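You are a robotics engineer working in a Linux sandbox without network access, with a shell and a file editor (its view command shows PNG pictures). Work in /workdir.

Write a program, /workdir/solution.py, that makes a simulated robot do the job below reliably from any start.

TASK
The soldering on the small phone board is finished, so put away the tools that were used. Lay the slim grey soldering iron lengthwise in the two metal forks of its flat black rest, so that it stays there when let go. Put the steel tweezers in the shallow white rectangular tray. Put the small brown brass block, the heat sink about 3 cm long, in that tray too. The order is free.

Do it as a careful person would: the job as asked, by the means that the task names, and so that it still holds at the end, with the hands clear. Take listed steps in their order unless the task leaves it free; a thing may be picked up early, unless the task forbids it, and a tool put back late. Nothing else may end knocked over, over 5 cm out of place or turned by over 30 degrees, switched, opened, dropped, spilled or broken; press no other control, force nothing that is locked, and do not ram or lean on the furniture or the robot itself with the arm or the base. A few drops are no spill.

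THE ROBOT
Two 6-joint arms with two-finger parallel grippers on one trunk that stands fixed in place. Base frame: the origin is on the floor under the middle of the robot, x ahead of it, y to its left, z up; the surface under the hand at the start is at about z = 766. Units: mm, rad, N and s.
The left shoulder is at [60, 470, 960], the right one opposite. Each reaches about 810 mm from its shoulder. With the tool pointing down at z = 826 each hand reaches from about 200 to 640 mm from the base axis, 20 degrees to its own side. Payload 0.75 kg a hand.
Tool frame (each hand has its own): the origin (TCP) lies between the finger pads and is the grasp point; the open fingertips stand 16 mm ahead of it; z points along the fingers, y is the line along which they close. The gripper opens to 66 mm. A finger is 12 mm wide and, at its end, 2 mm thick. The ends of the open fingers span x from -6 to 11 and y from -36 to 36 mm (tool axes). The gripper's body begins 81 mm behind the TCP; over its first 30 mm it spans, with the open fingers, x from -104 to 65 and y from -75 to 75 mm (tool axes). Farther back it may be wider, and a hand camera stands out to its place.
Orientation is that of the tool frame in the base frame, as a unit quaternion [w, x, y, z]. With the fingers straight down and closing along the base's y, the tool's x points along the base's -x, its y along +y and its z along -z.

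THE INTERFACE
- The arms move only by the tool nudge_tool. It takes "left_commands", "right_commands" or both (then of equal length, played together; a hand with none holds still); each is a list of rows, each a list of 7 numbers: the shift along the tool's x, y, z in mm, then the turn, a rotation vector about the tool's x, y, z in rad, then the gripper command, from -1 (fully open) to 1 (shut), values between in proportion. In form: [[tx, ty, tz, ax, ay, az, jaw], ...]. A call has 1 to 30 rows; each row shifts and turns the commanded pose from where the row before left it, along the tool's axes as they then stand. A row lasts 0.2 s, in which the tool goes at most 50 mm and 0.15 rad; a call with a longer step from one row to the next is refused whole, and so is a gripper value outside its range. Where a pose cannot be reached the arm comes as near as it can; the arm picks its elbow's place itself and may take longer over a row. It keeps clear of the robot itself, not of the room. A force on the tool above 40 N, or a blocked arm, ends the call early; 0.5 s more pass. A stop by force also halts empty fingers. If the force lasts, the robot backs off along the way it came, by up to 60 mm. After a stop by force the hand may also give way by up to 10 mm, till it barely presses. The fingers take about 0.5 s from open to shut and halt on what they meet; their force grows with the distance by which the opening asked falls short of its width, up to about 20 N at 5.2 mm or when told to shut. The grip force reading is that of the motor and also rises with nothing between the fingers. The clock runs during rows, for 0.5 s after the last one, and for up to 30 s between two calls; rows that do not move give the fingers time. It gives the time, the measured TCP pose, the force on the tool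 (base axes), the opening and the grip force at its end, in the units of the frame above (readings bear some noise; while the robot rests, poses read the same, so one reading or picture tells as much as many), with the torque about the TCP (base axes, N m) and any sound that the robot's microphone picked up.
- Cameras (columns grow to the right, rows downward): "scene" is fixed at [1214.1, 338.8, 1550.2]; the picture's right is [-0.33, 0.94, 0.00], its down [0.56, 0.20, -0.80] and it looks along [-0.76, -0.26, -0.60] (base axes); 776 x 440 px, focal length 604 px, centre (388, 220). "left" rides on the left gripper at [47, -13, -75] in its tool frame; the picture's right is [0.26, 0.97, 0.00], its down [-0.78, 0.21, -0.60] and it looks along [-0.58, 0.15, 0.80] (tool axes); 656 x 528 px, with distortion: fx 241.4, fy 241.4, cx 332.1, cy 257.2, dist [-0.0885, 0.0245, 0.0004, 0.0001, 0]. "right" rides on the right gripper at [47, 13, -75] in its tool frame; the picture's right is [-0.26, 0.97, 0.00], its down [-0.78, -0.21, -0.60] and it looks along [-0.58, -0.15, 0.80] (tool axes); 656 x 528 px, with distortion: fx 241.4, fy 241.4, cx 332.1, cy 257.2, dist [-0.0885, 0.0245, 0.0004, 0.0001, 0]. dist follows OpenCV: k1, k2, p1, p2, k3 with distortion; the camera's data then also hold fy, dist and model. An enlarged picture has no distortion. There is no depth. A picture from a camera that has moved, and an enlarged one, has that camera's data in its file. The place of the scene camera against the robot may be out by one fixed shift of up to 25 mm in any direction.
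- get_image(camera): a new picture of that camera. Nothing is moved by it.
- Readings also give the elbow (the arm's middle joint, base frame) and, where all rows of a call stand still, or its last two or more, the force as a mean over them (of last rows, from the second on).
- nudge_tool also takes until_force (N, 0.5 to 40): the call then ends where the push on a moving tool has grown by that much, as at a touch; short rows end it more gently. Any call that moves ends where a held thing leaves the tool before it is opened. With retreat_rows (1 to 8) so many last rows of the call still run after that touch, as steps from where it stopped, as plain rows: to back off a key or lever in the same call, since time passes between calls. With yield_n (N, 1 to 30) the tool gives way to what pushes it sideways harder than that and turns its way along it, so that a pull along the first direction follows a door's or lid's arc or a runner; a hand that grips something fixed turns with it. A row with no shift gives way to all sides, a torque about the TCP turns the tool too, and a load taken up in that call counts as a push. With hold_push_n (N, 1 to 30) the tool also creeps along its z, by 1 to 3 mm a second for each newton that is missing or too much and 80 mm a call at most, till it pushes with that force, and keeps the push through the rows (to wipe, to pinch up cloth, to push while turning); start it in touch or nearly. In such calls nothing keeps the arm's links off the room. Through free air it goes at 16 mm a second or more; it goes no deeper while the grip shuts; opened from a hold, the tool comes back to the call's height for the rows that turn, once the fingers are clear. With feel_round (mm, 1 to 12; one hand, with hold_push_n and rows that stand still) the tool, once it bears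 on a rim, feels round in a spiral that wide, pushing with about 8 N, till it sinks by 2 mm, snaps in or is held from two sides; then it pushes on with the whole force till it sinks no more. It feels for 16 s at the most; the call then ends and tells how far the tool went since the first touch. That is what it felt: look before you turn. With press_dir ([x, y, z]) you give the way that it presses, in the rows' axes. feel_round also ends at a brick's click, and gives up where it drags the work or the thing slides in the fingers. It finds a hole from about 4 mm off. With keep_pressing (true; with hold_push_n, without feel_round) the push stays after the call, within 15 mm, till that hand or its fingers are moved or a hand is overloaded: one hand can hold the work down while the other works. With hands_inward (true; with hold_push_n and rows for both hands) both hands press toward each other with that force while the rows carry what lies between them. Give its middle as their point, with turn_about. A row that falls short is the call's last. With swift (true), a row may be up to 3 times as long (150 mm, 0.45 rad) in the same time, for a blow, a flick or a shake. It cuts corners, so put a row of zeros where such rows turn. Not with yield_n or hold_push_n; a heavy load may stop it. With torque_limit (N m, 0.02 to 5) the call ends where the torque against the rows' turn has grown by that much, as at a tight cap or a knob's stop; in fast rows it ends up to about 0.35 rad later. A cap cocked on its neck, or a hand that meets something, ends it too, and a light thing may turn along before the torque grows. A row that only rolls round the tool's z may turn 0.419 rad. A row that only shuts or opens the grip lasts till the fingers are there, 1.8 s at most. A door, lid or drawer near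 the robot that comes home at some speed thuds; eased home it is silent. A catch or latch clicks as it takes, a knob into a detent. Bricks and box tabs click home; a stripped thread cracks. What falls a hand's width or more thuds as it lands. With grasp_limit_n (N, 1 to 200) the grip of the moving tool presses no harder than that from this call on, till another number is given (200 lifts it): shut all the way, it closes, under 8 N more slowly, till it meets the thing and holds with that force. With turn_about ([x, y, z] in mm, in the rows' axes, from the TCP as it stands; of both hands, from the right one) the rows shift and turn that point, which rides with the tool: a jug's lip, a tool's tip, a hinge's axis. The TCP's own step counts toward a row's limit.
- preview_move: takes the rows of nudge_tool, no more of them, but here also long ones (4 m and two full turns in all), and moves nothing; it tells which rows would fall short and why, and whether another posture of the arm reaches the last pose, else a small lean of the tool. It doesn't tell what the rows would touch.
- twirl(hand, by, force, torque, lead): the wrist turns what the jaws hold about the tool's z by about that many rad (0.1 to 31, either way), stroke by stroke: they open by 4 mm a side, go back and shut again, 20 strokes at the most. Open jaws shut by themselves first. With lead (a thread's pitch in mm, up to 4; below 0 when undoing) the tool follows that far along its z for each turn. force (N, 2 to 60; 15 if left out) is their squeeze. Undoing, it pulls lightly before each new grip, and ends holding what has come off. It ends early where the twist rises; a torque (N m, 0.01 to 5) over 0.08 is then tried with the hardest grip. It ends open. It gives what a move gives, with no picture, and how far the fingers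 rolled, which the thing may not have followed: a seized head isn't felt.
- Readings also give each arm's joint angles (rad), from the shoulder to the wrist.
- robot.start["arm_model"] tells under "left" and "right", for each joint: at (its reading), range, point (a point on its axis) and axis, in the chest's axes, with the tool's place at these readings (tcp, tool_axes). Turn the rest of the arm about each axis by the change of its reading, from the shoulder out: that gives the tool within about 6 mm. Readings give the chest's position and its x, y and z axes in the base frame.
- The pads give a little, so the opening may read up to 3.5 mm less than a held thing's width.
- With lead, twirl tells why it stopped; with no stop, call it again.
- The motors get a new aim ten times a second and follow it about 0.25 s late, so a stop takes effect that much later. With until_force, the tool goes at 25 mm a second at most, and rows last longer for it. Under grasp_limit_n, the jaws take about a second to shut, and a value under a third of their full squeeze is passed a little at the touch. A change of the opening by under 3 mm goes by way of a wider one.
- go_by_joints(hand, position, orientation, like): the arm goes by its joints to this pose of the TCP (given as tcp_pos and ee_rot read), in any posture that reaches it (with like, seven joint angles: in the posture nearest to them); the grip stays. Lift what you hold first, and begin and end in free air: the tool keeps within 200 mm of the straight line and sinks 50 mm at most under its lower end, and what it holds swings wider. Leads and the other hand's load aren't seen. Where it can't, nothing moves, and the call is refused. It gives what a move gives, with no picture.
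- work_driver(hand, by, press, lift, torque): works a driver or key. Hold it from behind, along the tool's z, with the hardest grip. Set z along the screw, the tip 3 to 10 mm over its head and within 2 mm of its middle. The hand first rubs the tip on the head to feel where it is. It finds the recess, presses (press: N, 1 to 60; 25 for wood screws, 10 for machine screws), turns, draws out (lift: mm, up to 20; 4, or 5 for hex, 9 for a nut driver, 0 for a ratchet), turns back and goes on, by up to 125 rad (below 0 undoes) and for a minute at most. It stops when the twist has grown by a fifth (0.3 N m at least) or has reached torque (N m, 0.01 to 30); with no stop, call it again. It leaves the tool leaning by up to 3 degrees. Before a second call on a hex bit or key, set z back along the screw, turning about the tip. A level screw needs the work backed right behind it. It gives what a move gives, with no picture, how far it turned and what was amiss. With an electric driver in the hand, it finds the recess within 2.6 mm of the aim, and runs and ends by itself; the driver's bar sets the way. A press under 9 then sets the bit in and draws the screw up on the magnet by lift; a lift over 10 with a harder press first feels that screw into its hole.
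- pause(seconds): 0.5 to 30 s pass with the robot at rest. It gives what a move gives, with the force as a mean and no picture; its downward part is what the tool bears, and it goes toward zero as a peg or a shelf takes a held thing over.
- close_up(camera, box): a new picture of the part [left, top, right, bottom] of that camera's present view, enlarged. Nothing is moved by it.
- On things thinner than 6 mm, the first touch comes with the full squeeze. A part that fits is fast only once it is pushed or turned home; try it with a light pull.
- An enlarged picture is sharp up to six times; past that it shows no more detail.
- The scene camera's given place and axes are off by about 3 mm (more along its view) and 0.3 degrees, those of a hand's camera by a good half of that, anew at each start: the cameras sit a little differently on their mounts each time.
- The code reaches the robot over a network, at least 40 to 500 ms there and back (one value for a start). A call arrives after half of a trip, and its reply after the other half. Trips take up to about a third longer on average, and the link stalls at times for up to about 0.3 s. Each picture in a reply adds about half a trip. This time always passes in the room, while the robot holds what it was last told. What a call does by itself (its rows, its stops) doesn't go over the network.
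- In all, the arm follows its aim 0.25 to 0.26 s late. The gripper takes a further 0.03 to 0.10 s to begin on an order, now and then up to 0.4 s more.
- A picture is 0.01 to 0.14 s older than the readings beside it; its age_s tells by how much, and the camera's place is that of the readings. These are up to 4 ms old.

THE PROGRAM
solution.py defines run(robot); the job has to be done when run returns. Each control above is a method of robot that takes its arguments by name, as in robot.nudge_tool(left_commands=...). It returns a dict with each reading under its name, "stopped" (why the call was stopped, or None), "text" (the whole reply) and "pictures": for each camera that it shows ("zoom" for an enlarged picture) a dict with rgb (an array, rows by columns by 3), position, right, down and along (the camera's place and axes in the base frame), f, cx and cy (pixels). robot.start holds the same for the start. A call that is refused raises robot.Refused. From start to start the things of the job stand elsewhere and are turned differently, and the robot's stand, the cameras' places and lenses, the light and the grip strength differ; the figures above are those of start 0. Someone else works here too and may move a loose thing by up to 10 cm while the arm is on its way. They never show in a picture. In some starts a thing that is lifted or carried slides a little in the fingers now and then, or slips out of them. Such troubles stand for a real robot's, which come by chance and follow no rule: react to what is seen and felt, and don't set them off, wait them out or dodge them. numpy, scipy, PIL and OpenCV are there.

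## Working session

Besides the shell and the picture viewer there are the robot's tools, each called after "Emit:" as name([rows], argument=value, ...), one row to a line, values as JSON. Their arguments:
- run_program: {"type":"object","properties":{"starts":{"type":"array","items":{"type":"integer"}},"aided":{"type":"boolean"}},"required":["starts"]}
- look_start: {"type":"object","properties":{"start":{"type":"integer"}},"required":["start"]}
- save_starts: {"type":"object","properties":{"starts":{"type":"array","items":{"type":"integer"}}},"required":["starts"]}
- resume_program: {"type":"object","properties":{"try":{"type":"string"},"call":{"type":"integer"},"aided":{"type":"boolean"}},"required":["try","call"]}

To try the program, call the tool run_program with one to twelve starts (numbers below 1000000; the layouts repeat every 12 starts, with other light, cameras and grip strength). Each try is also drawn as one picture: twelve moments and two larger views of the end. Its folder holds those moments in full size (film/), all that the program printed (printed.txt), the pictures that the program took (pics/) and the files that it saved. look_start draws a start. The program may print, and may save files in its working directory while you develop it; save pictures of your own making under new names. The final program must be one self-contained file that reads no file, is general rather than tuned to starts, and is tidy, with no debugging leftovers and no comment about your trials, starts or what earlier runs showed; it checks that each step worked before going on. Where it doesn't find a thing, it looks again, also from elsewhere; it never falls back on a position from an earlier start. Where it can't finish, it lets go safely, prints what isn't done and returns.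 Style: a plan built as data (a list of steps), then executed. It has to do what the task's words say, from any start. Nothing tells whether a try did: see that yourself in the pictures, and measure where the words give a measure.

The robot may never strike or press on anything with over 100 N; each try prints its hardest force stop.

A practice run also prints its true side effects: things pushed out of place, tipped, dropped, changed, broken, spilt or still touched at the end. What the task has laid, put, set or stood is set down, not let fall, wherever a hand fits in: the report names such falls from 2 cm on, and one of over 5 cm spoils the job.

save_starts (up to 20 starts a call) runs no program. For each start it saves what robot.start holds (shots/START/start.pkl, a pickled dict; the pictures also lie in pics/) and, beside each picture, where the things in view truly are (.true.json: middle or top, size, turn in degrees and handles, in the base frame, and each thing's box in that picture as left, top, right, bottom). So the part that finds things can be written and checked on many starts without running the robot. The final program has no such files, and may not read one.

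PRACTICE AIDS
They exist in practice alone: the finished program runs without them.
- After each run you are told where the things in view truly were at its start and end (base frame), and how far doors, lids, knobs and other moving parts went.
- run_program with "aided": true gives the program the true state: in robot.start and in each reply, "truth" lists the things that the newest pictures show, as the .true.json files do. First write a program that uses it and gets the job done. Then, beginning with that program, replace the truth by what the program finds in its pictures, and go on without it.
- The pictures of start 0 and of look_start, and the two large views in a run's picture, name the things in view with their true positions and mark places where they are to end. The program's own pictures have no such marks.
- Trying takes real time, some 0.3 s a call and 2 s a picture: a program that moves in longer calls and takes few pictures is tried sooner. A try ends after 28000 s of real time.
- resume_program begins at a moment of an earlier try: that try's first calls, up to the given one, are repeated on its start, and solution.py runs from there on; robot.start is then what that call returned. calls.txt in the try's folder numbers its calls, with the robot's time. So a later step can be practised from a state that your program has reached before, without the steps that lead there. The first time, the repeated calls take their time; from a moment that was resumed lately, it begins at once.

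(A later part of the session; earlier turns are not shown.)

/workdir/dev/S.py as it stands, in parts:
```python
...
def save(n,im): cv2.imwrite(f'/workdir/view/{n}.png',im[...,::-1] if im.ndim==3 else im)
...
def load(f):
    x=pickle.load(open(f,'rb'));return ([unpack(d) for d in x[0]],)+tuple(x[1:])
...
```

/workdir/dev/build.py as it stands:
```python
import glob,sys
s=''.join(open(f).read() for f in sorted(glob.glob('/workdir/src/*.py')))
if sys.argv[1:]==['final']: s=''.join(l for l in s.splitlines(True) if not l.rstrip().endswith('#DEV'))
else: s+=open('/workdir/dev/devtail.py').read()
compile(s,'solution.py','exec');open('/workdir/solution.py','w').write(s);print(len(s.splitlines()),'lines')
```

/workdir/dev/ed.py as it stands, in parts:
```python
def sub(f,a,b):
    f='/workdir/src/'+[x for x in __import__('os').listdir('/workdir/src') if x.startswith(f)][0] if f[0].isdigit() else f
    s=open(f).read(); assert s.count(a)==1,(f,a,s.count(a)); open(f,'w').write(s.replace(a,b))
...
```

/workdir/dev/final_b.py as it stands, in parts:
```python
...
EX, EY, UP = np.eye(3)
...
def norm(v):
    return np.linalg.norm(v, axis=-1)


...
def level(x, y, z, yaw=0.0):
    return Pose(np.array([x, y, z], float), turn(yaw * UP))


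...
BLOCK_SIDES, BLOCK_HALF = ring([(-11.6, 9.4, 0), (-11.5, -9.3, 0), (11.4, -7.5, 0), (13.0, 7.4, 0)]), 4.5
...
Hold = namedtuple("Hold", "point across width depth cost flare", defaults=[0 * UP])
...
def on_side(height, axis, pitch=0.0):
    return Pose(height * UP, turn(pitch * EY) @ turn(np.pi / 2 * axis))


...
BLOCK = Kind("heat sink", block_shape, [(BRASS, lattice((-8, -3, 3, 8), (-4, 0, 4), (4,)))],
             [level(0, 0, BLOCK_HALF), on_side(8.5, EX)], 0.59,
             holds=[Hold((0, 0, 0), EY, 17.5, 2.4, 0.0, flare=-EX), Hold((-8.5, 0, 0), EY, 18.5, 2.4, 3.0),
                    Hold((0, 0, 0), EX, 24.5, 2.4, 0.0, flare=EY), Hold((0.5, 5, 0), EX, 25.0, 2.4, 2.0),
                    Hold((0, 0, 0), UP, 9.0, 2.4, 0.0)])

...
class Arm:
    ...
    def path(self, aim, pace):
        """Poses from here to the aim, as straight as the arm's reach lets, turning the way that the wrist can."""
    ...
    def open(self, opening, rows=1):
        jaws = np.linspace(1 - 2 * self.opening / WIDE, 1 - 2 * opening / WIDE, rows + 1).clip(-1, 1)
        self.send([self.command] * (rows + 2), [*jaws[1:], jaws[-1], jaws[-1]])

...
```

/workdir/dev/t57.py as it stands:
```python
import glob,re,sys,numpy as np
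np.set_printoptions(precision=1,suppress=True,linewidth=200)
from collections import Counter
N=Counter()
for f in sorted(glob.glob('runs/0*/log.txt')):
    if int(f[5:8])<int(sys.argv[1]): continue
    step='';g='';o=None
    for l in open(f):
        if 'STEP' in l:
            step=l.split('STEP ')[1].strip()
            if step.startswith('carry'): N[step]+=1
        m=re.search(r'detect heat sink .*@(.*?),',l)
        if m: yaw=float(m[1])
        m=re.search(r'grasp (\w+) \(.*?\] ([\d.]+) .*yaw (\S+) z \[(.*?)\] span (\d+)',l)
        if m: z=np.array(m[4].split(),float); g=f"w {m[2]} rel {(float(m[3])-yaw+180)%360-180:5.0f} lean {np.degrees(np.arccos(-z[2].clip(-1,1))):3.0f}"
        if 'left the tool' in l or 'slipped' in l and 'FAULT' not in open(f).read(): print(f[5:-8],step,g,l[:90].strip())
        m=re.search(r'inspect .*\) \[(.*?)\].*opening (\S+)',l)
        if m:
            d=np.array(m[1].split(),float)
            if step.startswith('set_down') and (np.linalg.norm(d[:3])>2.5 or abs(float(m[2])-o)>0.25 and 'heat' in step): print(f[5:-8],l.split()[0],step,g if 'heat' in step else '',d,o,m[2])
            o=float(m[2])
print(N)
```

```bash
cd /workdir && python3 dev/t57.py 0 | cut -c1-200; ls runs | tr '\n' ' '; cat runs/029_start12*/printed.txt
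```

```text
009_start31 139 set_down tweezers  [ 1.5  0.7  4.2  0.  -1.4 -0.3] 1.3 1.3
009_start36 128 set_down heat sink w 17.5 rel    -0 lean  30 [ 1.5 -0.  -0.4  0.   1.3  1.5] 15.9 15.6
012_start38 set_down tweezers w 11. rel  -144 lean   0 104 209s SETBACK it slipped out of the fingers
012_start38 take tweezers w 11. rel  -137 lean   0 313 787s SETBACK it slipped out of the fingers
012_start73 93 set_down tweezers  [-5.7 -0.  -2.1 -0.  -3.4  0.1] 1.1 1.1
013_start43 96 set_down tweezers  [-9.   0.5 -1.2  0.1  0.6 -1.4] 1.6 1.6
013_start76 90 set_down tweezers  [ 1.   0.7  2.9  0.  -0.9 -0.2] 1.3 1.3
013_start76 137 set_down heat sink w 17.5 rel  -180 lean  24 [-1.1 -0.   0.7 -0.  -0.3 -0.2] 16.4 16.1
013_start81 102 set_down tweezers  [ 0.3 -0.7 -5.3  0.1  8.5 -1.1] 3.4 3.4
013_start81 144 set_down heat sink w 24.5 rel    90 lean  24 [ 2.2  0.1 -3.6 -0.1  3.9  1.4] 23.9 23.8
014_start83 98 set_down soldering iron  [-1.9  0.1  7.4  0.   4.9  0.2] 11.6 11.6
014_start85 575 set_down heat sink w 24.5 rel    90 lean   0 [  0.   -0.    2.8  -0.1 -16.9  -1.1] 23.8 23.8
016_start86 252 set_down tweezers  [ 5.8  0.5  1.3  0.1 -7.1 -0.8] 8.4 8.4
016_start89 270 set_down tweezers  [ 0.8  0.5  3.6 -0.   4.6 -0.7] 8.5 8.5
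016_start90 227 set_down tweezers  [-12.9  -0.    1.1  -0.    1.2  -0.1] 3.6 3.6
017_start90 358 set_down heat sink w 24.5 rel    98 lean  35 [-7.9 -0.2 -1.3 -0.  -6.7 -0.5] 22.5 22.5
017_start90 set_down heat sink w 24.5 rel    98 lean  35 359 799s STOP stopped in row 14 (left hand): the held thing left the tool; the commanded p
017_start90 set_down heat sink w 24.5 rel    98 lean  35 stopped in row 14 (left hand): the held thing left the tool; the commanded pose is now the
017_start92 301 set_down heat sink w 24.5 rel   -83 lean  11 [ 2.5 -0.1 -5.6  0.1  0.3 -0.5] 24.6 24.5
018_start93 214 set_down tweezers  [ 0.5 -0.8  3.8 -0.1  1.9 -1. ] 1.3 1.3
018_start95 281 set_down tweezers  [-1.4 -0.3 -3.6 -0.1  4.1 -0.8] 8.2 8.
018_start95 295 set_down tweezers  [ 2.9  0.  -1.5 -0.   2.2 -0.1] 8.0 8.
018_start95 306 set_down tweezers  [ 7.   0.4  1.1 -0.1  1.9 -0.6] 8.0 8.
018_start95 364 set_down tweezers  [3.3 0.2 2.6 0.  0.9 0.3] 9.0 9.
018_start97 221 set_down tweezers  [-1.4  0.8  6.5  0.1  7.3 -0.7] 8.5 8.5
024_start112 95 set_down tweezers  [ 2.1  0.1  1.9  0.1 -8.2  1.6] 1.4 1.4
024_start112 128 set_down heat sink w 18.5 rel  -180 lean  30 [-2.3  0.2  4.  -0.  -4.1 -1.3] 17.1 17.1
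024_start114 96 set_down tweezers  [ 4.8  0.   1.1  0.   3.6 -0.3] 1.7 1.7
024_start114 149 set_down heat sink w 25. rel    96 lean  40 [ 0.5 -0.   0.3  0.  -0.6  0.1] 24.4 24.1
029_start129   45 115s STOP stopped in row 9 (left hand): the held thing left the tool; the commanded pos
029_start129   stopped in row 9 (left hand): the held thing left the tool; the commanded pose is now the
Counter({'carry soldering iron': 88, 'carry tweezers': 83, 'carry heat sink': 66})
009_start3 009_start31 009_start32 009_start33 009_start34 009_start36 012_start38 012_start42 012_start43 012_start49 012_start52 012_start59 012_start68 012_start73 013_start38 013_start43 013_start76 013_start77 013_start78 013_start79 013_start80 013_start81 014_start82 014_start83 014_start84 014_start85 015_start76 016_start86 016_start87 016_start88 016_start89 016_start90 017_start90 017_start91 017_start92 017_start93 018_start93 018_start94 018_start95 018_start96 018_start97 018_start98 019_start100 019_start101 019_start102 019_start104 019_start107 019_start99 020_start107 021_start100 021_start102 021_start107 022_start100 022_start93 023_start100 023_start93 024_start108 024_start110 024_start111 024_start112 024_start114 024_start117 024_start118 024_start119 025_start1000 025_start1001 025_start1002 025_start1003 025_start1004 025_start1005 025_start1006 025_start1007 025_start1008 025_start1009 025_start1010 025_start1011 026_start1006 027_start1002 028_start1002 029_start124 029_start129 030_start1012 030_start1013 030_start1014 030_start1015 030_start1016 030_start1017 030_start1018 030_start1019 030_start1020 030_start1021 030_start1022 030_start1023 18.0 (1, 2.4, 38) [-18.4  -0.5   3.5 -10.7  -0.7  -2.4] 17.1 17.1 17.1 17.1 17.1 17.1 17.1 17.1 17.1 [ 0.   0.   0.2 -0.  -0.2 -0.5]
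18.0 (3, 2.4, 38) [-17.   -0.2   4.4  -9.3  -0.4  -1.6] 17.1 17.1 17.1 17.1 17.1 17.1 17.1 17.1 17.1 [-0.1  0.   0.2 -0.  -0.3 -0.6]
18.0 (3, 1.4, 38) [-16.2   1.    4.7  -8.5   0.8  -1.3] 17.1 17.1 17.1 17.1 17.1 17.1 17.1 17.1 17.1 [-0.   0.   0.1 -0.   0.1 -0. ]
18.0 (5.5, 2.4, 38) [-14.   -0.2   3.4  -6.4  -0.4  -2.6] 16.8 16.8 16.8 16.8 16.8 16.8 16.8 16.8 16.8 [-0.2 -0.   0.2 -0.  -0.3 -0.8]
18.0 (5.5, 1.4, 38) [-13.5   0.8   4.6  -5.8   0.6  -1.4] 16.8 16.8 16.8 16.8 16.8 16.8 16.8 16.8 16.8 [-0.1  0.   0.2 -0.  -0.5 -0.8]
18.0 (1, 1.4, 38) [-17.2   0.5   4.8  -9.5   0.3  -1.2] 17.1 17.1 17.1 17.1 17.1 17.1 17.1 17.1 17.1 [-0.1  0.   0.2 -0.  -0.4 -0.1]
25.0 (1, 2.4, 38) [ 0.1 15.   3.6 -0.1  7.  -2. ] 23.8 it slipped out of the fingers
25.0 (3, 2.4, 38) [-0.6 13.4  3.3 -0.4  5.6 -2.5] 23.6 23.6 23.6 23.6 23.6 23.6 23.6 23.6 23.6 [ 0.2  0.  -0.   0.  -0.1 -0.3]
25.0 (3, 1.4, 38) [-0.8 13.6  5.2 -0.6  5.8 -0.7] 23.8 23.8 23.8 23.8 23.8 23.8 23.8 23.8 23.8 [-0.5 -0.   0.2  0.  -0.1 -0.4]
25.0 (5.5, 2.4, 38) [-0.2 11.1  3.8 -0.1  3.3 -2.1] 23.6 23.6 23.6 23.6 23.6 23.6 23.6 23.6 23.6 [ 0.1  0.  -0.2 -0.   0.1 -0.2]
25.0 (5.5, 1.4, 38) [-0.2 10.6  5.  -0.1  2.9 -0.9] 23.8 23.8 23.8 23.8 23.8 23.8 23.8 23.8 23.8 [ 0.1  0.  -0.3  0.  -0.1  0. ]
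25.0 (1, 1.4, 38) [-0.2 15.1  4.9  0.   7.4 -1.1] 23.6 23.5 23.5 23.5 23.8 23.8 23.8 23.8 23.8 [-0.1  0.   0.2 -0.  -1.5  0.7]
```

```bash
cd /workdir && cat > dev/t58.py <<'E'
# contact sheet of how the block is held, just after the lift
import json,glob,numpy as np,sys,os
from PIL import Image,ImageDraw
ims=[]
for r in sorted(sum((glob.glob(f'runs/{a}_*') for a in sys.argv[1:]),[])):
    fs=sorted(glob.glob(r+'/pics/*.png')); seq=[]; groups=[]
    for f in fs[3:]:
        if 'zoom' in f: continue
        j=json.load(open(f[:-4]+'.json'))
        if j['position'][2]<960: seq.append((f,j))
        elif seq: groups.append(seq); seq=[]
    if seq: groups.append(seq)
    for gi,g in enumerate(groups):
        n=len(g)%8
        if n==4: f,j=g[-1]; tag='SLIP'
        elif n==0: f,j=g[-5]; tag='ok'
        else: print(r,len(g)); continue
        im=Image.open(f).crop((252,130,412,290)).resize((200,200),Image.BICUBIC).point(lambda v:255*(v/255)**.7)
        R=np.array([j['right'],j['down'],j['along']]).T@np.array([[0.26,0.97,0],[-0.78,0.21,-0.6],[-0.58,0.15,0.8]])
        ImageDraw.Draw(im).text((3,3),f"{r[14:]} {os.path.basename(f)[:3]} {tag} lean {np.degrees(np.arccos(-R[2,2].clip(-1,1))):.0f}",fill=(255,0,0) if tag=='SLIP' else (255,255,0)); ims.append(im)
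W=Image.new('RGB',(1400,200*((len(ims)+6)//7)))
for i,im in enumerate(ims): W.paste(im,((i%7)*200,(i//7)*200))
W.save('/tmp/a.png')
E
python3 dev/t58.py 025 030
```

```text
runs/025_start1005 17
runs/025_start1010 17
runs/025_start1011 17
runs/030_start1012 17
runs/030_start1013 17
runs/030_start1014 17
```

View /tmp/a.png

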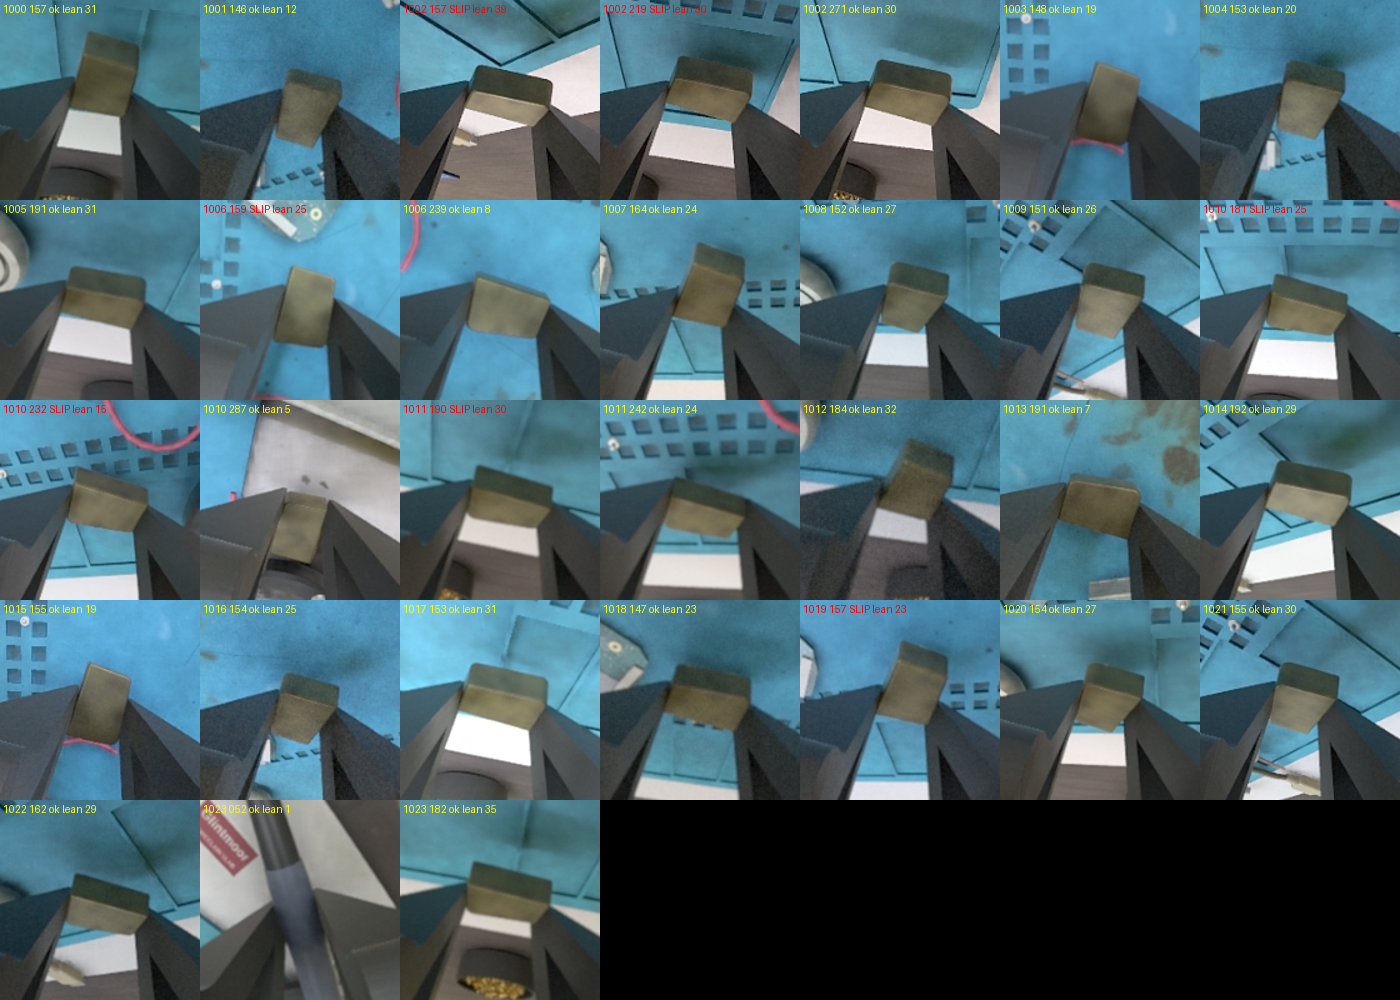

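```bash
cd /workdir && ls runs/030_start1023/pics | grep png | tr '\n' ' ' && python3 - <<'E'
from PIL import Image
import glob
r='runs/030_start1023/pics/'
fs=sorted(glob.glob(r+'*.png'))
rs=[i for i,f in enumerate(fs) if 'right' in f]
k=rs[10]
ls=[i for i,f in enumerate(fs) if 'left' in f]
sel=[fs[k-2],fs[k-1],fs[k],fs[k+1],fs[ls[-3]+2],fs[2]]
print(sel)
W=Image.new('RGB',(1440,1350))
for i,f in enumerate(sel):
    im=Image.open(f); im.thumbnail((720,450)); W.paste(im,((i%2)*720,(i//2)*450))
W.save('/tmp/a.png')
E
```

```text
000_left.png 000_right.png 000_scene.png 005_zoom.png 006_zoom.png 007_zoom.png 008_zoom.png 009_zoom.png 010_zoom.png 013_left.png 014_zoom.png 016_left.png 017_zoom.png 021_right.png 022_zoom.png 025_right.png 026_zoom.png 032_right.png 033_zoom.png 036_right.png 037_zoom.png 041_right.png 042_zoom.png 052_right.png 053_zoom.png 060_right.png 061_zoom.png 066_right.png 067_zoom.png 069_right.png 070_zoom.png 078_right.png 079_zoom.png 084_zoom.png 085_zoom.png 086_zoom.png 087_zoom.png 088_zoom.png 089_zoom.png 092_left.png 093_zoom.png 095_left.png 096_zoom.png 100_right.png 101_zoom.png 103_right.png 104_zoom.png 111_left.png 112_zoom.png 115_left.png 116_zoom.png 121_left.png 122_zoom.png 130_left.png 131_zoom.png 135_left.png 136_zoom.png 138_left.png 139_zoom.png 143_left.png 144_zoom.png 151_left.png 152_zoom.png 158_left.png 159_zoom.png 164_left.png 165_zoom.png 170_left.png 171_zoom.png 182_left.png 183_zoom.png 189_left.png 190_zoom.png 193_left.png 194_zoom.png 197_left.png 198_zoom.png 204_left.png 205_zoom.png 211_zoom.png 212_zoom.png 213_zoom.png 214_zoom.png 215_zoom.png 216_zoom.png 217_zoom.png 219_left.png 220_zoom.png 222_left.png 223_zoom.png 227_right.png 228_zoom.png 230_right.png 231_zoom.png ['runs/030_start1023/pics/069_right.png',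 'runs/030_start1023/pics/070_zoom.png', 'runs/030_start1023/pics/078_right.png', 'runs/030_start1023/pics/079_zoom.png', 'runs/030_start1023/pics/211_zoom.png', 'runs/030_start1023/pics/000_scene.png']
```

View /tmp/a.png

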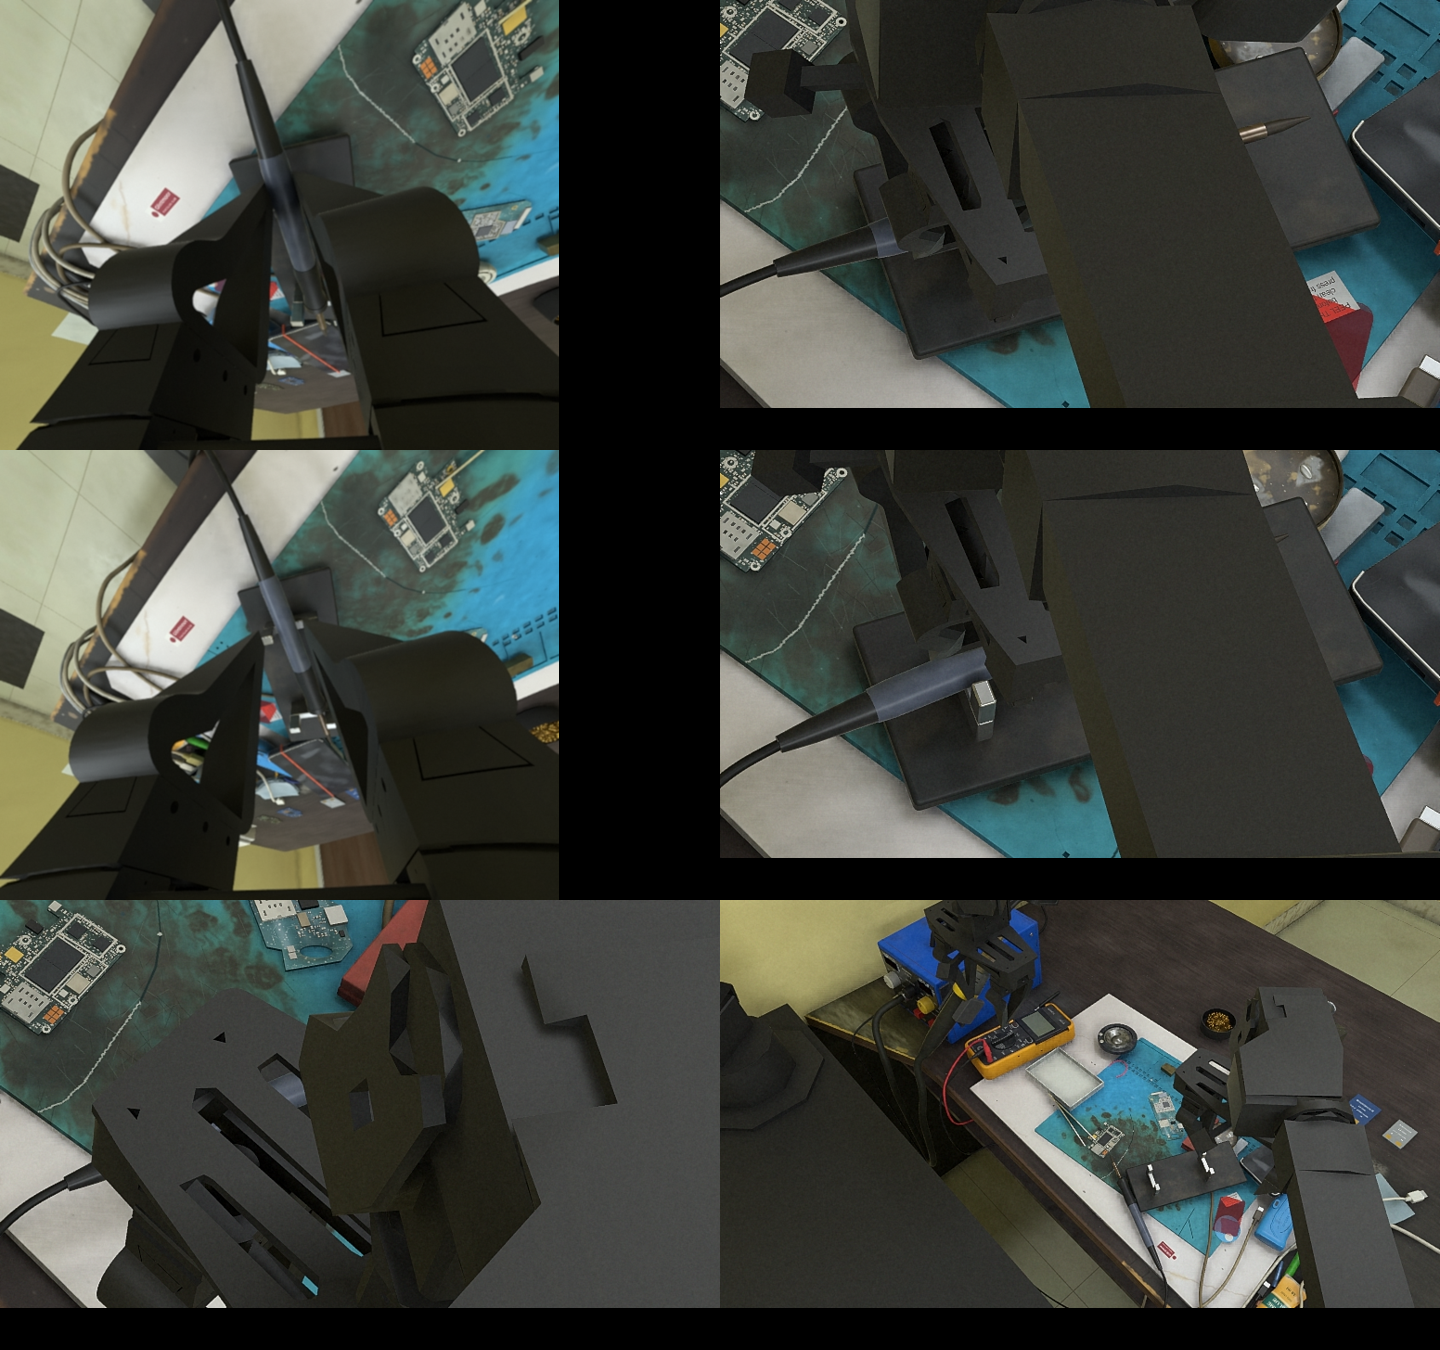

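```bash
cd /workdir && python3 - <<'E'
import glob,json,re,numpy as np
d={}
for f in glob.glob('runs/*/pics/000_scene.json')+glob.glob('shots/*/pics/*scene.json'):
    s=int(re.search(r'(?:start|shots/)(\d+)',f)[1]); j=json.load(open(f)); d[s]=np.round(j['position']).astype(int).tolist()+[round(j['f'])]
for k in range(12): print(k,[(s,*v) for s,v in sorted(d.items()) if s%12==k][-5:])
print(len(d))
E
```

```text
0 [(84, 976, -55, 1316, 587), (96, 1294, 211, 1471, 604), (108, 890, 156, 1436, 501), (1008, 568, -382, 1467, 579), (1020, 863, -181, 1404, 581)]
1 [(73, 308, -560, 1295, 604), (85, 910, 377, 1316, 553), (97, 805, 197, 1504, 484), (1009, 920, -196, 1325, 604), (1021, 800, -242, 1429, 565)]
2 [(86, 834, 408, 1398, 550), (98, 732, -417, 1346, 603), (110, 967, -81, 1338, 558), (1010, 784, 422, 1434, 552), (1022, 882, -296, 1314, 604)]
3 [(87, 714, -229, 1517, 532), (99, 820, 214, 1467, 493), (111, 964, 162, 1323, 521), (1011, 901, 324, 1324, 549), (1023, 70, -291, 1513, 576)]
4 [(100, 940, -146, 1326, 604), (112, 641, 450, 1495, 532), (124, 735, -333, 1414, 567), (1000, 817, 168, 1499, 486), (1012, 750, 409, 1450, 529)]
5 [(77, 902, 204, 1394, 577), (89, 900, 325, 1304, 590), (101, 798, -74, 1466, 554), (1001, 737, 432, 1415, 536), (1013, 952, -282, 1734, 604)]
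6 [(90, 801, 500, 1422, 566), (102, 996, -500, 1653, 576), (114, 856, -78, 1520, 558), (1002, 879, 358, 1449, 500), (1014, 755, -476, 1310, 604)]
7 [(67, 731, -61, 1517, 550), (79, 688, -313, 1426, 526), (91, 724, -370, 1345, 561), (1003, 728, -372, 1340, 563), (1015, 914, 127, 1364, 554)]
8 [(80, 784, 177, 1522, 528), (92, 960, 122, 1360, 571), (104, 1111, 544, 1561, 604), (1004, -111, 465, 1340, 604), (1016, 796, -382, 1309, 573)]
9 [(93, 789, 463, 1389, 563), (117, 1006, 131, 1287, 548), (129, 436, -404, 1483, 591), (1005, 699, 442, 1472, 537), (1017, 606, -508, 1813, 604)]
10 [(82, 943, 140, 1291, 569), (94, 542, -567, 1288, 588), (118, 764, -272, 1428, 529), (1006, 706, 250, 1505, 531), (1018, 695, 316, 1477, 526)]
11 [(95, 591, -385, 1410, 564), (107, 918, 417, 1355, 558), (119, 1025, 205, 1796, 604), (1007, 656, -366, 1400, 565), (1019, 691, -299, 1442, 558)]
127
```

```bash
cd /workdir && python3 - <<'E'
import glob,json,re,numpy as np
d={}
for f in glob.glob('runs/*/pics/000_scene.json')+glob.glob('shots/*/pics/*scene.json'):
    s=int(re.search(r'(?:start|shots/)(\d+)',f)[1]); j=json.load(open(f)); d[s]=np.round(j['position']).astype(int).tolist()+[round(j['f'])]
for s,v in sorted(d.items(),key=lambda kv:kv[1][0])[:16]: print(s,v,[x[5:8] for x in glob.glob(f'runs/*_start{s}')])
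E
for r in 025_start1004 012_start73 013_start76 013_start38 013_start43 012_start42 012_start49 012_start52 012_start59 012_start68; do echo == $r; grep -v "^Done" runs/$r/printed.txt | head -5; done; cat dev/ed.py; grep -n "#DEV" src/*.py | cut -c1-220
```

```text
1004 [-111, 465, 1340, 604] ['025']
1023 [70, -291, 1513, 576] ['030']
81 [298, -551, 1310, 604] ['013']
73 [308, -560, 1295, 604] ['012']
129 [436, -404, 1483, 591] ['029']
38 [536, -536, 1294, 604] ['013', '012']
94 [542, -567, 1288, 588] ['018']
1008 [568, -382, 1467, 579] ['025']
59 [572, -488, 1283, 594] ['012']
51 [580, -391, 1488, 552] []
95 [591, -385, 1410, 564] ['018']
78 [600, -427, 1453, 600] ['013']
1017 [606, -508, 1813, 604] ['030']
34 [638, -358, 1461, 524] ['009']
66 [638, -326, 1521, 583] []
112 [641, 450, 1495, 532] ['024']
== 025_start1004
== 012_start73
== 013_start76
== 013_start38
== 013_start43
Setback with the tweezers, at check: it does not lie well in the tray
== 012_start42
== 012_start49
== 012_start52
Setback with the heat sink, at approach: the heat sink is not where it was
== 012_start59
Setback with the heat sink, at approach: the heat sink is not where it was
== 012_start68
def sub(f,a,b):
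    f='/workdir/src/'+[x for x in __import__('os').listdir('/workdir/src') if x.startswith(f)][0] if f[0].isdigit() else f
    s=open(f).read(); assert s.count(a)==1,(f,a,s.count(a)); open(f,'w').write(s.replace(a,b))
def between(f,a,b,new):
    f='/workdir/src/'+[x for x in __import__('os').listdir('/workdir/src') if x.startswith(f)][0] if f[0].isdigit() else f
    s=open(f).read(); assert s.count(a)==1,(f,a,s.count(a)); i=s.index(a); j=s.index(b,i+1); open(f,'w').write(s[:i]+new+s[j:])
src/40_find.py:167:        LOG("  rough", kind.name, worth(found), found.pose)  #DEV
src/40_find.py:174:    LOG("detect", kind.name, most, chosen)  #DEV
src/50_arm.py:41:        LOG("mount", self.name, fingers.pose.p, fingers.support)  #DEV
src/50_arm.py:133:                    LOG("STOP", reply["stopped"], reply["text"][reply["text"].find("chest axes"):])  #DEV
src/50_arm.py:168:        LOG("  stroke", self.name, len(commands), ways[-1].astype(int), (short * 1000).round(1), "miss", (aim - self.read)[:3], quiet=1)  #DEV
src/60_work.py:58:        LOG("  locate", arm.name, arm.read.p, None if covariance is None else ((view.pose @ arm.mount.inverse() - arm.tool) * [1, 1, 1, 57, 57, 57], np.sqrt(np.diag(covariance))[:3]), quiet=1)  #DEV
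src/60_work.py:82:            LOG("  survey", arm.name, read.p, None if covariance is None else ((view.pose @ arm.mount.inverse() - read) * [1, 1, 1, 57, 57, 57], np.sqrt(np.diag(covariance))[:3]), quiet=1)  #DEV
src/60_work.py:90:        SAVE("survey", (self.views, len(tiles)))  #DEV
src/60_work.py:113:        LOG("scale", len(located), np.array([heights[view] / (view.pose.p[2] - MAT) for view in located]) * 100)  #DEV
src/60_work.py:120:        LOG("scale", sizes)  #DEV
src/60_work.py:135:                SHOW("find " + kind.name, [v for v in self.views if v.sees(pose.p[None])[0]][::2], kind.shape, pose)  #DEV
src/60_work.py:176:        LOG("confirm", kind.name, round(found.support, 2), (found.pose - self.places[kind]) * [1, 1, 1, 57, 57, 57], found.pose.p)  #DEV
src/60_work.py:177:        SHOW("confirm %s %.2f" % (kind.name, found.support), views, kind.shape, found.pose)  #DEV
src/60_work.py:206:        LOG("inspect", kind.name, round(found.support, 2), [round(f.evidence) for f in fits], (tool.inverse() @ found.pose - arm.grip) * [1, 1, 1, 57, 57, 57], found.pose.p, "opening", arm.opening)  #D
src/60_work.py:207:        SHOW("inspect %s %.2f" % (kind.name, found.support), views, kind.gripped, found.pose)  #DEV
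src/60_work.py:290:        LOG("grasp", self.grasp.arm.name, self.grasp.hold, least, POSE(self.grasp.arm, pose @ self.grasp.tool))  #DEV
src/60_work.py:310:        LOG("at grasp", arm.tool - self.places[job.thing] @ self.grasp.tool)  #DEV
src/60_work.py:313:        LOG("closed", arm.opening)  #DEV
src/60_work.py:338:        LOG("berth", cost, self.berth.p, bearing(self.berth.R[:, 0]) / DEG, POSE(arm, self.places[job.home] @ self.berth @ arm.grip.inverse()))  #DEV
src/60_work.py:349:        LOG("at berth", arm.tool @ arm.grip - goal)  #DEV
src/60_work.py:357:        LOG("opened", arm.opening, arm.release)  #DEV
src/60_work.py:391:        LOG("check", self.done(job), self.places[job.home].inverse() @ self.places[job.thing])  #DEV
src/60_work.py:423:            LOG("STEP", action.__name__, job.thing.name)  #DEV
src/60_work.py:427:            LOG("SETBACK", str(setback))  #DEV
```

Emit:
save_starts(starts=[200,201,202,203,204,205,206,207,208,209,210,211,212,213,214,215,216,217,218,219])

```text
shots/200: start.pkl, pics/000_scene.true.json, pics/000_right.true.json, pics/000_left.true.json
shots/201: start.pkl, pics/000_scene.true.json, pics/000_right.true.json, pics/000_left.true.json
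shots/202: start.pkl, pics/000_scene.true.json, pics/000_right.true.json, pics/000_left.true.json
shots/203: start.pkl, pics/000_scene.true.json, pics/000_right.true.json, pics/000_left.true.json
shots/204: start.pkl, pics/000_scene.true.json, pics/000_right.true.json, pics/000_left.true.json
shots/205: start.pkl, pics/000_scene.true.json, pics/000_right.true.json, pics/000_left.true.json
shots/206: start.pkl, pics/000_scene.true.json, pics/000_right.true.json, pics/000_left.true.json
shots/207: start.pkl, pics/000_scene.true.json, pics/000_right.true.json, pics/000_left.true.json
shots/208: start.pkl, pics/000_scene.true.json, pics/000_right.true.json, pics/000_left.true.json
shots/209: start.pkl, pics/000_scene.true.json, pics/000_right.true.json, pics/000_left.true.json
shots/210: start.pkl, pics/000_scene.true.json, pics/000_right.true.json, pics/000_left.true.json
shots/211: start.pkl, pics/000_scene.true.json, pics/000_right.true.json, pics/000_left.true.json
shots/212: start.pkl, pics/000_scene.true.json, pics/000_right.true.json, pics/000_left.true.json
shots/213: start.pkl, pics/000_scene.true.json, pics/000_right.true.json, pics/000_left.true.json
shots/214: start.pkl, pics/000_scene.true.json, pics/000_right.true.json, pics/000_left.true.json
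shots/215: start.pkl, pics/000_scene.true.json, pics/000_right.true.json, pics/000_left.true.json
shots/216: start.pkl, pics/000_scene.true.json, pics/000_right.true.json, pics/000_left.true.json
shots/217: start.pkl, pics/000_scene.true.json, pics/000_right.true.json, pics/000_left.true.json
shots/218: start.pkl, pics/000_scene.true.json, pics/000_right.true.json, pics/000_left.true.json
shots/219: start.pkl, pics/000_scene.true.json, pics/000_right.true.json, pics/000_left.true.json
```

```bash
cd /workdir; df -h . | tail -1; du -sh shots runs
```

```text
/dev/vda        252G   16G   66G  20% /
355M	shots
13G	runs
```

Emit:
save_starts(starts=[220,221,222,223,224,225,226,227,228,229,230,231,232,233,234,235,236,237,238,239])

```text
shots/220: start.pkl, pics/000_scene.true.json, pics/000_right.true.json, pics/000_left.true.json
shots/221: start.pkl, pics/000_scene.true.json, pics/000_right.true.json, pics/000_left.true.json
shots/222: start.pkl, pics/000_scene.true.json, pics/000_right.true.json, pics/000_left.true.json
shots/223: start.pkl, pics/000_scene.true.json, pics/000_right.true.json, pics/000_left.true.json
shots/224: start.pkl, pics/000_scene.true.json, pics/000_right.true.json, pics/000_left.true.json
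shots/225: start.pkl, pics/000_scene.true.json, pics/000_right.true.json, pics/000_left.true.json
shots/226: start.pkl, pics/000_scene.true.json, pics/000_right.true.json, pics/000_left.true.json
shots/227: start.pkl, pics/000_scene.true.json, pics/000_right.true.json, pics/000_left.true.json
shots/228: start.pkl, pics/000_scene.true.json, pics/000_right.true.json, pics/000_left.true.json
shots/229: start.pkl, pics/000_scene.true.json, pics/000_right.true.json, pics/000_left.true.json
shots/230: start.pkl, pics/000_scene.true.json, pics/000_right.true.json, pics/000_left.true.json
shots/231: start.pkl, pics/000_scene.true.json, pics/000_right.true.json, pics/000_left.true.json
shots/232: start.pkl, pics/000_scene.true.json, pics/000_right.true.json, pics/000_left.true.json
shots/233: start.pkl, pics/000_scene.true.json, pics/000_right.true.json, pics/000_left.true.json
shots/234: start.pkl, pics/000_scene.true.json, pics/000_right.true.json, pics/000_left.true.json
shots/235: start.pkl, pics/000_scene.true.json, pics/000_right.true.json, pics/000_left.true.json
shots/236: start.pkl, pics/000_scene.true.json, pics/000_right.true.json, pics/000_left.true.json
shots/237: start.pkl, pics/000_scene.true.json, pics/000_right.true.json, pics/000_left.true.json
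shots/238: start.pkl, pics/000_scene.true.json, pics/000_right.true.json, pics/000_left.true.json
shots/239: start.pkl, pics/000_scene.true.json, pics/000_right.true.json, pics/000_left.true.json
```

Emit:
save_starts(starts=[240,241,242,243,244,245,246,247,248,249,250,251,252,253,254,255,256,257,258,259])

```text
shots/240: start.pkl, pics/000_scene.true.json, pics/000_right.true.json, pics/000_left.true.json
shots/241: start.pkl, pics/000_scene.true.json, pics/000_right.true.json, pics/000_left.true.json
shots/242: start.pkl, pics/000_scene.true.json, pics/000_right.true.json, pics/000_left.true.json
shots/243: start.pkl, pics/000_scene.true.json, pics/000_right.true.json, pics/000_left.true.json
shots/244: start.pkl, pics/000_scene.true.json, pics/000_right.true.json, pics/000_left.true.json
shots/245: start.pkl, pics/000_scene.true.json, pics/000_right.true.json, pics/000_left.true.json
shots/246: start.pkl, pics/000_scene.true.json, pics/000_right.true.json, pics/000_left.true.json
shots/247: start.pkl, pics/000_scene.true.json, pics/000_right.true.json, pics/000_left.true.json
shots/248: start.pkl, pics/000_scene.true.json, pics/000_right.true.json, pics/000_left.true.json
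shots/249: start.pkl, pics/000_scene.true.json, pics/000_right.true.json, pics/000_left.true.json
shots/250: start.pkl, pics/000_scene.true.json, pics/000_right.true.json, pics/000_left.true.json
shots/251: start.pkl, pics/000_scene.true.json, pics/000_right.true.json, pics/000_left.true.json
shots/252: start.pkl, pics/000_scene.true.json, pics/000_right.true.json, pics/000_left.true.json
shots/253: start.pkl, pics/000_scene.true.json, pics/000_right.true.json, pics/000_left.true.json
shots/254: start.pkl, pics/000_scene.true.json, pics/000_right.true.json, pics/000_left.true.json
shots/255: start.pkl, pics/000_scene.true.json, pics/000_right.true.json, pics/000_left.true.json
shots/256: start.pkl, pics/000_scene.true.json, pics/000_right.true.json, pics/000_left.true.json
shots/257: start.pkl, pics/000_scene.true.json, pics/000_right.true.json, pics/000_left.true.json
shots/258: start.pkl, pics/000_scene.true.json, pics/000_right.true.json, pics/000_left.true.json
shots/259: start.pkl, pics/000_scene.true.json, pics/000_right.true.json, pics/000_left.true.json
```

Emit:
save_starts(starts=[260,261,262,263,264,265,266,267,268,269,270,271,272,273,274,275,276,277,278,279])

```text
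shots/260: start.pkl, pics/000_scene.true.json, pics/000_right.true.json, pics/000_left.true.json
shots/261: start.pkl, pics/000_scene.true.json, pics/000_right.true.json, pics/000_left.true.json
shots/262: start.pkl, pics/000_scene.true.json, pics/000_right.true.json, pics/000_left.true.json
shots/263: start.pkl, pics/000_scene.true.json, pics/000_right.true.json, pics/000_left.true.json
shots/264: start.pkl, pics/000_scene.true.json, pics/000_right.true.json, pics/000_left.true.json
shots/265: start.pkl, pics/000_scene.true.json, pics/000_right.true.json, pics/000_left.true.json
shots/266: start.pkl, pics/000_scene.true.json, pics/000_right.true.json, pics/000_left.true.json
shots/267: start.pkl, pics/000_scene.true.json, pics/000_right.true.json, pics/000_left.true.json
shots/268: start.pkl, pics/000_scene.true.json, pics/000_right.true.json, pics/000_left.true.json
shots/269: start.pkl, pics/000_scene.true.json, pics/000_right.true.json, pics/000_left.true.json
shots/270: start.pkl, pics/000_scene.true.json, pics/000_right.true.json, pics/000_left.true.json
shots/271: start.pkl, pics/000_scene.true.json, pics/000_right.true.json, pics/000_left.true.json
shots/272: start.pkl, pics/000_scene.true.json, pics/000_right.true.json, pics/000_left.true.json
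shots/273: start.pkl, pics/000_scene.true.json, pics/000_right.true.json, pics/000_left.true.json
shots/274: start.pkl, pics/000_scene.true.json, pics/000_right.true.json, pics/000_left.true.json
shots/275: start.pkl, pics/000_scene.true.json, pics/000_right.true.json, pics/000_left.true.json
shots/276: start.pkl, pics/000_scene.true.json, pics/000_right.true.json, pics/000_left.true.json
shots/277: start.pkl, pics/000_scene.true.json, pics/000_right.true.json, pics/000_left.true.json
shots/278: start.pkl, pics/000_scene.true.json, pics/000_right.true.json, pics/000_left.true.json
shots/279: start.pkl, pics/000_scene.true.json, pics/000_right.true.json, pics/000_left.true.json
```

Emit:
save_starts(starts=[280,281,282,283,284,285,286,287,288,289,290,291,292,293,294,295,296,297,298,299])

```text
shots/280: start.pkl, pics/000_scene.true.json, pics/000_right.true.json, pics/000_left.true.json
shots/281: start.pkl, pics/000_scene.true.json, pics/000_right.true.json, pics/000_left.true.json
shots/282: start.pkl, pics/000_scene.true.json, pics/000_right.true.json, pics/000_left.true.json
shots/283: start.pkl, pics/000_scene.true.json, pics/000_right.true.json, pics/000_left.true.json
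shots/284: start.pkl, pics/000_scene.true.json, pics/000_right.true.json, pics/000_left.true.json
shots/285: start.pkl, pics/000_scene.true.json, pics/000_right.true.json, pics/000_left.true.json
shots/286: start.pkl, pics/000_scene.true.json, pics/000_right.true.json, pics/000_left.true.json
shots/287: start.pkl, pics/000_scene.true.json, pics/000_right.true.json, pics/000_left.true.json
shots/288: start.pkl, pics/000_scene.true.json, pics/000_right.true.json, pics/000_left.true.json
shots/289: start.pkl, pics/000_scene.true.json, pics/000_right.true.json, pics/000_left.true.json
shots/290: start.pkl, pics/000_scene.true.json, pics/000_right.true.json, pics/000_left.true.json
shots/291: start.pkl, pics/000_scene.true.json, pics/000_right.true.json, pics/000_left.true.json
shots/292: start.pkl, pics/000_scene.true.json, pics/000_right.true.json, pics/000_left.true.json
shots/293: start.pkl, pics/000_scene.true.json, pics/000_right.true.json, pics/000_left.true.json
shots/294: start.pkl, pics/000_scene.true.json, pics/000_right.true.json, pics/000_left.true.json
shots/295: start.pkl, pics/000_scene.true.json, pics/000_right.true.json, pics/000_left.true.json
shots/296: start.pkl, pics/000_scene.true.json, pics/000_right.true.json, pics/000_left.true.json
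shots/297: start.pkl, pics/000_scene.true.json, pics/000_right.true.json, pics/000_left.true.json
shots/298: start.pkl, pics/000_scene.true.json, pics/000_right.true.json, pics/000_left.true.json
shots/299: start.pkl, pics/000_scene.true.json, pics/000_right.true.json, pics/000_left.true.json
```

Emit:
save_starts(starts=[300,301,302,303,304,305,306,307,308,309,310,311,312,313,314,315,316,317,318,319])

```text
shots/300: start.pkl, pics/000_scene.true.json, pics/000_right.true.json, pics/000_left.true.json
shots/301: start.pkl, pics/000_scene.true.json, pics/000_right.true.json, pics/000_left.true.json
shots/302: start.pkl, pics/000_scene.true.json, pics/000_right.true.json, pics/000_left.true.json
shots/303: start.pkl, pics/000_scene.true.json, pics/000_right.true.json, pics/000_left.true.json
shots/304: start.pkl, pics/000_scene.true.json, pics/000_right.true.json, pics/000_left.true.json
shots/305: start.pkl, pics/000_scene.true.json, pics/000_right.true.json, pics/000_left.true.json
shots/306: start.pkl, pics/000_scene.true.json, pics/000_right.true.json, pics/000_left.true.json
shots/307: start.pkl, pics/000_scene.true.json, pics/000_right.true.json, pics/000_left.true.json
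shots/308: start.pkl, pics/000_scene.true.json, pics/000_right.true.json, pics/000_left.true.json
shots/309: start.pkl, pics/000_scene.true.json, pics/000_right.true.json, pics/000_left.true.json
shots/310: start.pkl, pics/000_scene.true.json, pics/000_right.true.json, pics/000_left.true.json
shots/311: start.pkl, pics/000_scene.true.json, pics/000_right.true.json, pics/000_left.true.json
shots/312: start.pkl, pics/000_scene.true.json, pics/000_right.true.json, pics/000_left.true.json
shots/313: start.pkl, pics/000_scene.true.json, pics/000_right.true.json, pics/000_left.true.json
shots/314: start.pkl, pics/000_scene.true.json, pics/000_right.true.json, pics/000_left.true.json
shots/315: start.pkl, pics/000_scene.true.json, pics/000_right.true.json, pics/000_left.true.json
shots/316: start.pkl, pics/000_scene.true.json, pics/000_right.true.json, pics/000_left.true.json
shots/317: start.pkl, pics/000_scene.true.json, pics/000_right.true.json, pics/000_left.true.json
shots/318: start.pkl, pics/000_scene.true.json, pics/000_right.true.json, pics/000_left.true.json
shots/319: start.pkl, pics/000_scene.true.json, pics/000_right.true.json, pics/000_left.true.json
```

Emit:
save_starts(starts=[320,321,322,323,324,325,326,327,328,329,330,331,332,333,334,335,336,337,338,339])

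```text
shots/320: start.pkl, pics/000_scene.true.json, pics/000_right.true.json, pics/000_left.true.json
shots/321: start.pkl, pics/000_scene.true.json, pics/000_right.true.json, pics/000_left.true.json
shots/322: start.pkl, pics/000_scene.true.json, pics/000_right.true.json, pics/000_left.true.json
shots/323: start.pkl, pics/000_scene.true.json, pics/000_right.true.json, pics/000_left.true.json
shots/324: start.pkl, pics/000_scene.true.json, pics/000_right.true.json, pics/000_left.true.json
shots/325: start.pkl, pics/000_scene.true.json, pics/000_right.true.json, pics/000_left.true.json
shots/326: start.pkl, pics/000_scene.true.json, pics/000_right.true.json, pics/000_left.true.json
shots/327: start.pkl, pics/000_scene.true.json, pics/000_right.true.json, pics/000_left.true.json
shots/328: start.pkl, pics/000_scene.true.json, pics/000_right.true.json, pics/000_left.true.json
shots/329: start.pkl, pics/000_scene.true.json, pics/000_right.true.json, pics/000_left.true.json
shots/330: start.pkl, pics/000_scene.true.json, pics/000_right.true.json, pics/000_left.true.json
shots/331: start.pkl, pics/000_scene.true.json, pics/000_right.true.json, pics/000_left.true.json
shots/332: start.pkl, pics/000_scene.true.json, pics/000_right.true.json, pics/000_left.true.json
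shots/333: start.pkl, pics/000_scene.true.json, pics/000_right.true.json, pics/000_left.true.json
shots/334: start.pkl, pics/000_scene.true.json, pics/000_right.true.json, pics/000_left.true.json
shots/335: start.pkl, pics/000_scene.true.json, pics/000_right.true.json, pics/000_left.true.json
shots/336: start.pkl, pics/000_scene.true.json, pics/000_right.true.json, pics/000_left.true.json
shots/337: start.pkl, pics/000_scene.true.json, pics/000_right.true.json, pics/000_left.true.json
shots/338: start.pkl, pics/000_scene.true.json, pics/000_right.true.json, pics/000_left.true.json
shots/339: start.pkl, pics/000_scene.true.json, pics/000_right.true.json, pics/000_left.true.json
```

```bash
cd /workdir && cat > dev/t59.py <<'E'
import glob,json,re,numpy as np
d={}
for f in glob.glob('runs/*/pics/000_scene.json')+glob.glob('shots/*/pics/*scene.json'):
    s=int(re.search(r'(?:start|shots/)(\d+)',f)[1]); j=json.load(open(f)); d[s]=np.round(j['position']).astype(int).tolist()+[round(j['f'])]
def show(key,n):
    for s,v in sorted(d.items(),key=lambda kv:key(np.array(kv[1])))[:n]: print(s,v,round(key(np.array(v)),2),[x[5:8] for x in glob.glob(f'runs/*_start{s}')])
    print()
show(lambda v:v[0],14)
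c=np.array([470,80,770])
show(lambda v:-np.linalg.norm(v[:3]-c)/v[3],6)
show(lambda v:(v[2]-770)/np.linalg.norm(v[:3]-c),5)
print(len(d))
E
python3 dev/t59.py
```

```text
252 [-144, 455, 1303, 604] -144 []
245 [-126, 421, 1384, 604] -126 []
1004 [-111, 465, 1340, 604] -111 ['025']
240 [-111, 468, 1338, 604] -111 []
267 [-79, 420, 1343, 604] -79 []
280 [-32, 389, 1467, 604] -32 []
1023 [70, -291, 1513, 576] 70 ['030']
81 [298, -551, 1310, 604] 298 ['013']
73 [308, -560, 1295, 604] 308 ['012']
212 [382, -399, 1478, 560] 382 []
129 [436, -404, 1483, 591] 436 ['029']
210 [467, -656, 1744, 604] 467 []
314 [535, -333, 1523, 584] 535 []
38 [536, -536, 1294, 604] 536 ['013', '012']

68 [795, -894, 1496, 508] -2.48 ['012']
102 [996, -500, 1653, 576] -2.05 ['021', '019']
210 [467, -656, 1744, 604] -2.02 []
222 [873, 536, 1817, 604] -2.0 []
1017 [606, -508, 1813, 604] -2.0 ['030']
232 [664, -599, 1724, 604] -1.97 []

68 [795, -894, 1496, 508] 0.58 ['012']
252 [-144, 455, 1303, 604] 0.6 []
291 [924, -722, 1475, 604] 0.61 []
48 [993, -642, 1454, 604] 0.61 []
73 [308, -560, 1295, 604] 0.62 ['012']

267
```

```bash
cd /workdir/dev && python3 - <<'E'
from ed import *
sub('30',"[level(0, 0, BLOCK_HALF), on_side(8.5, EX)], 0.59,","[level(0, 0, BLOCK_HALF), on_side(8.5, EX), on_side(11.6, -EY)], 0.59,")
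sub('30',"Hold((0, 0, 0), UP, 9.0, 2.4, 0.0)])","*(Hold((x, 0, 0), UP, 9.0, 2.4, abs(x) / 4) for x in (-4, 0, 4))])")
E
cd .. && python3 dev/build.py
```

```text
1563 lines
```

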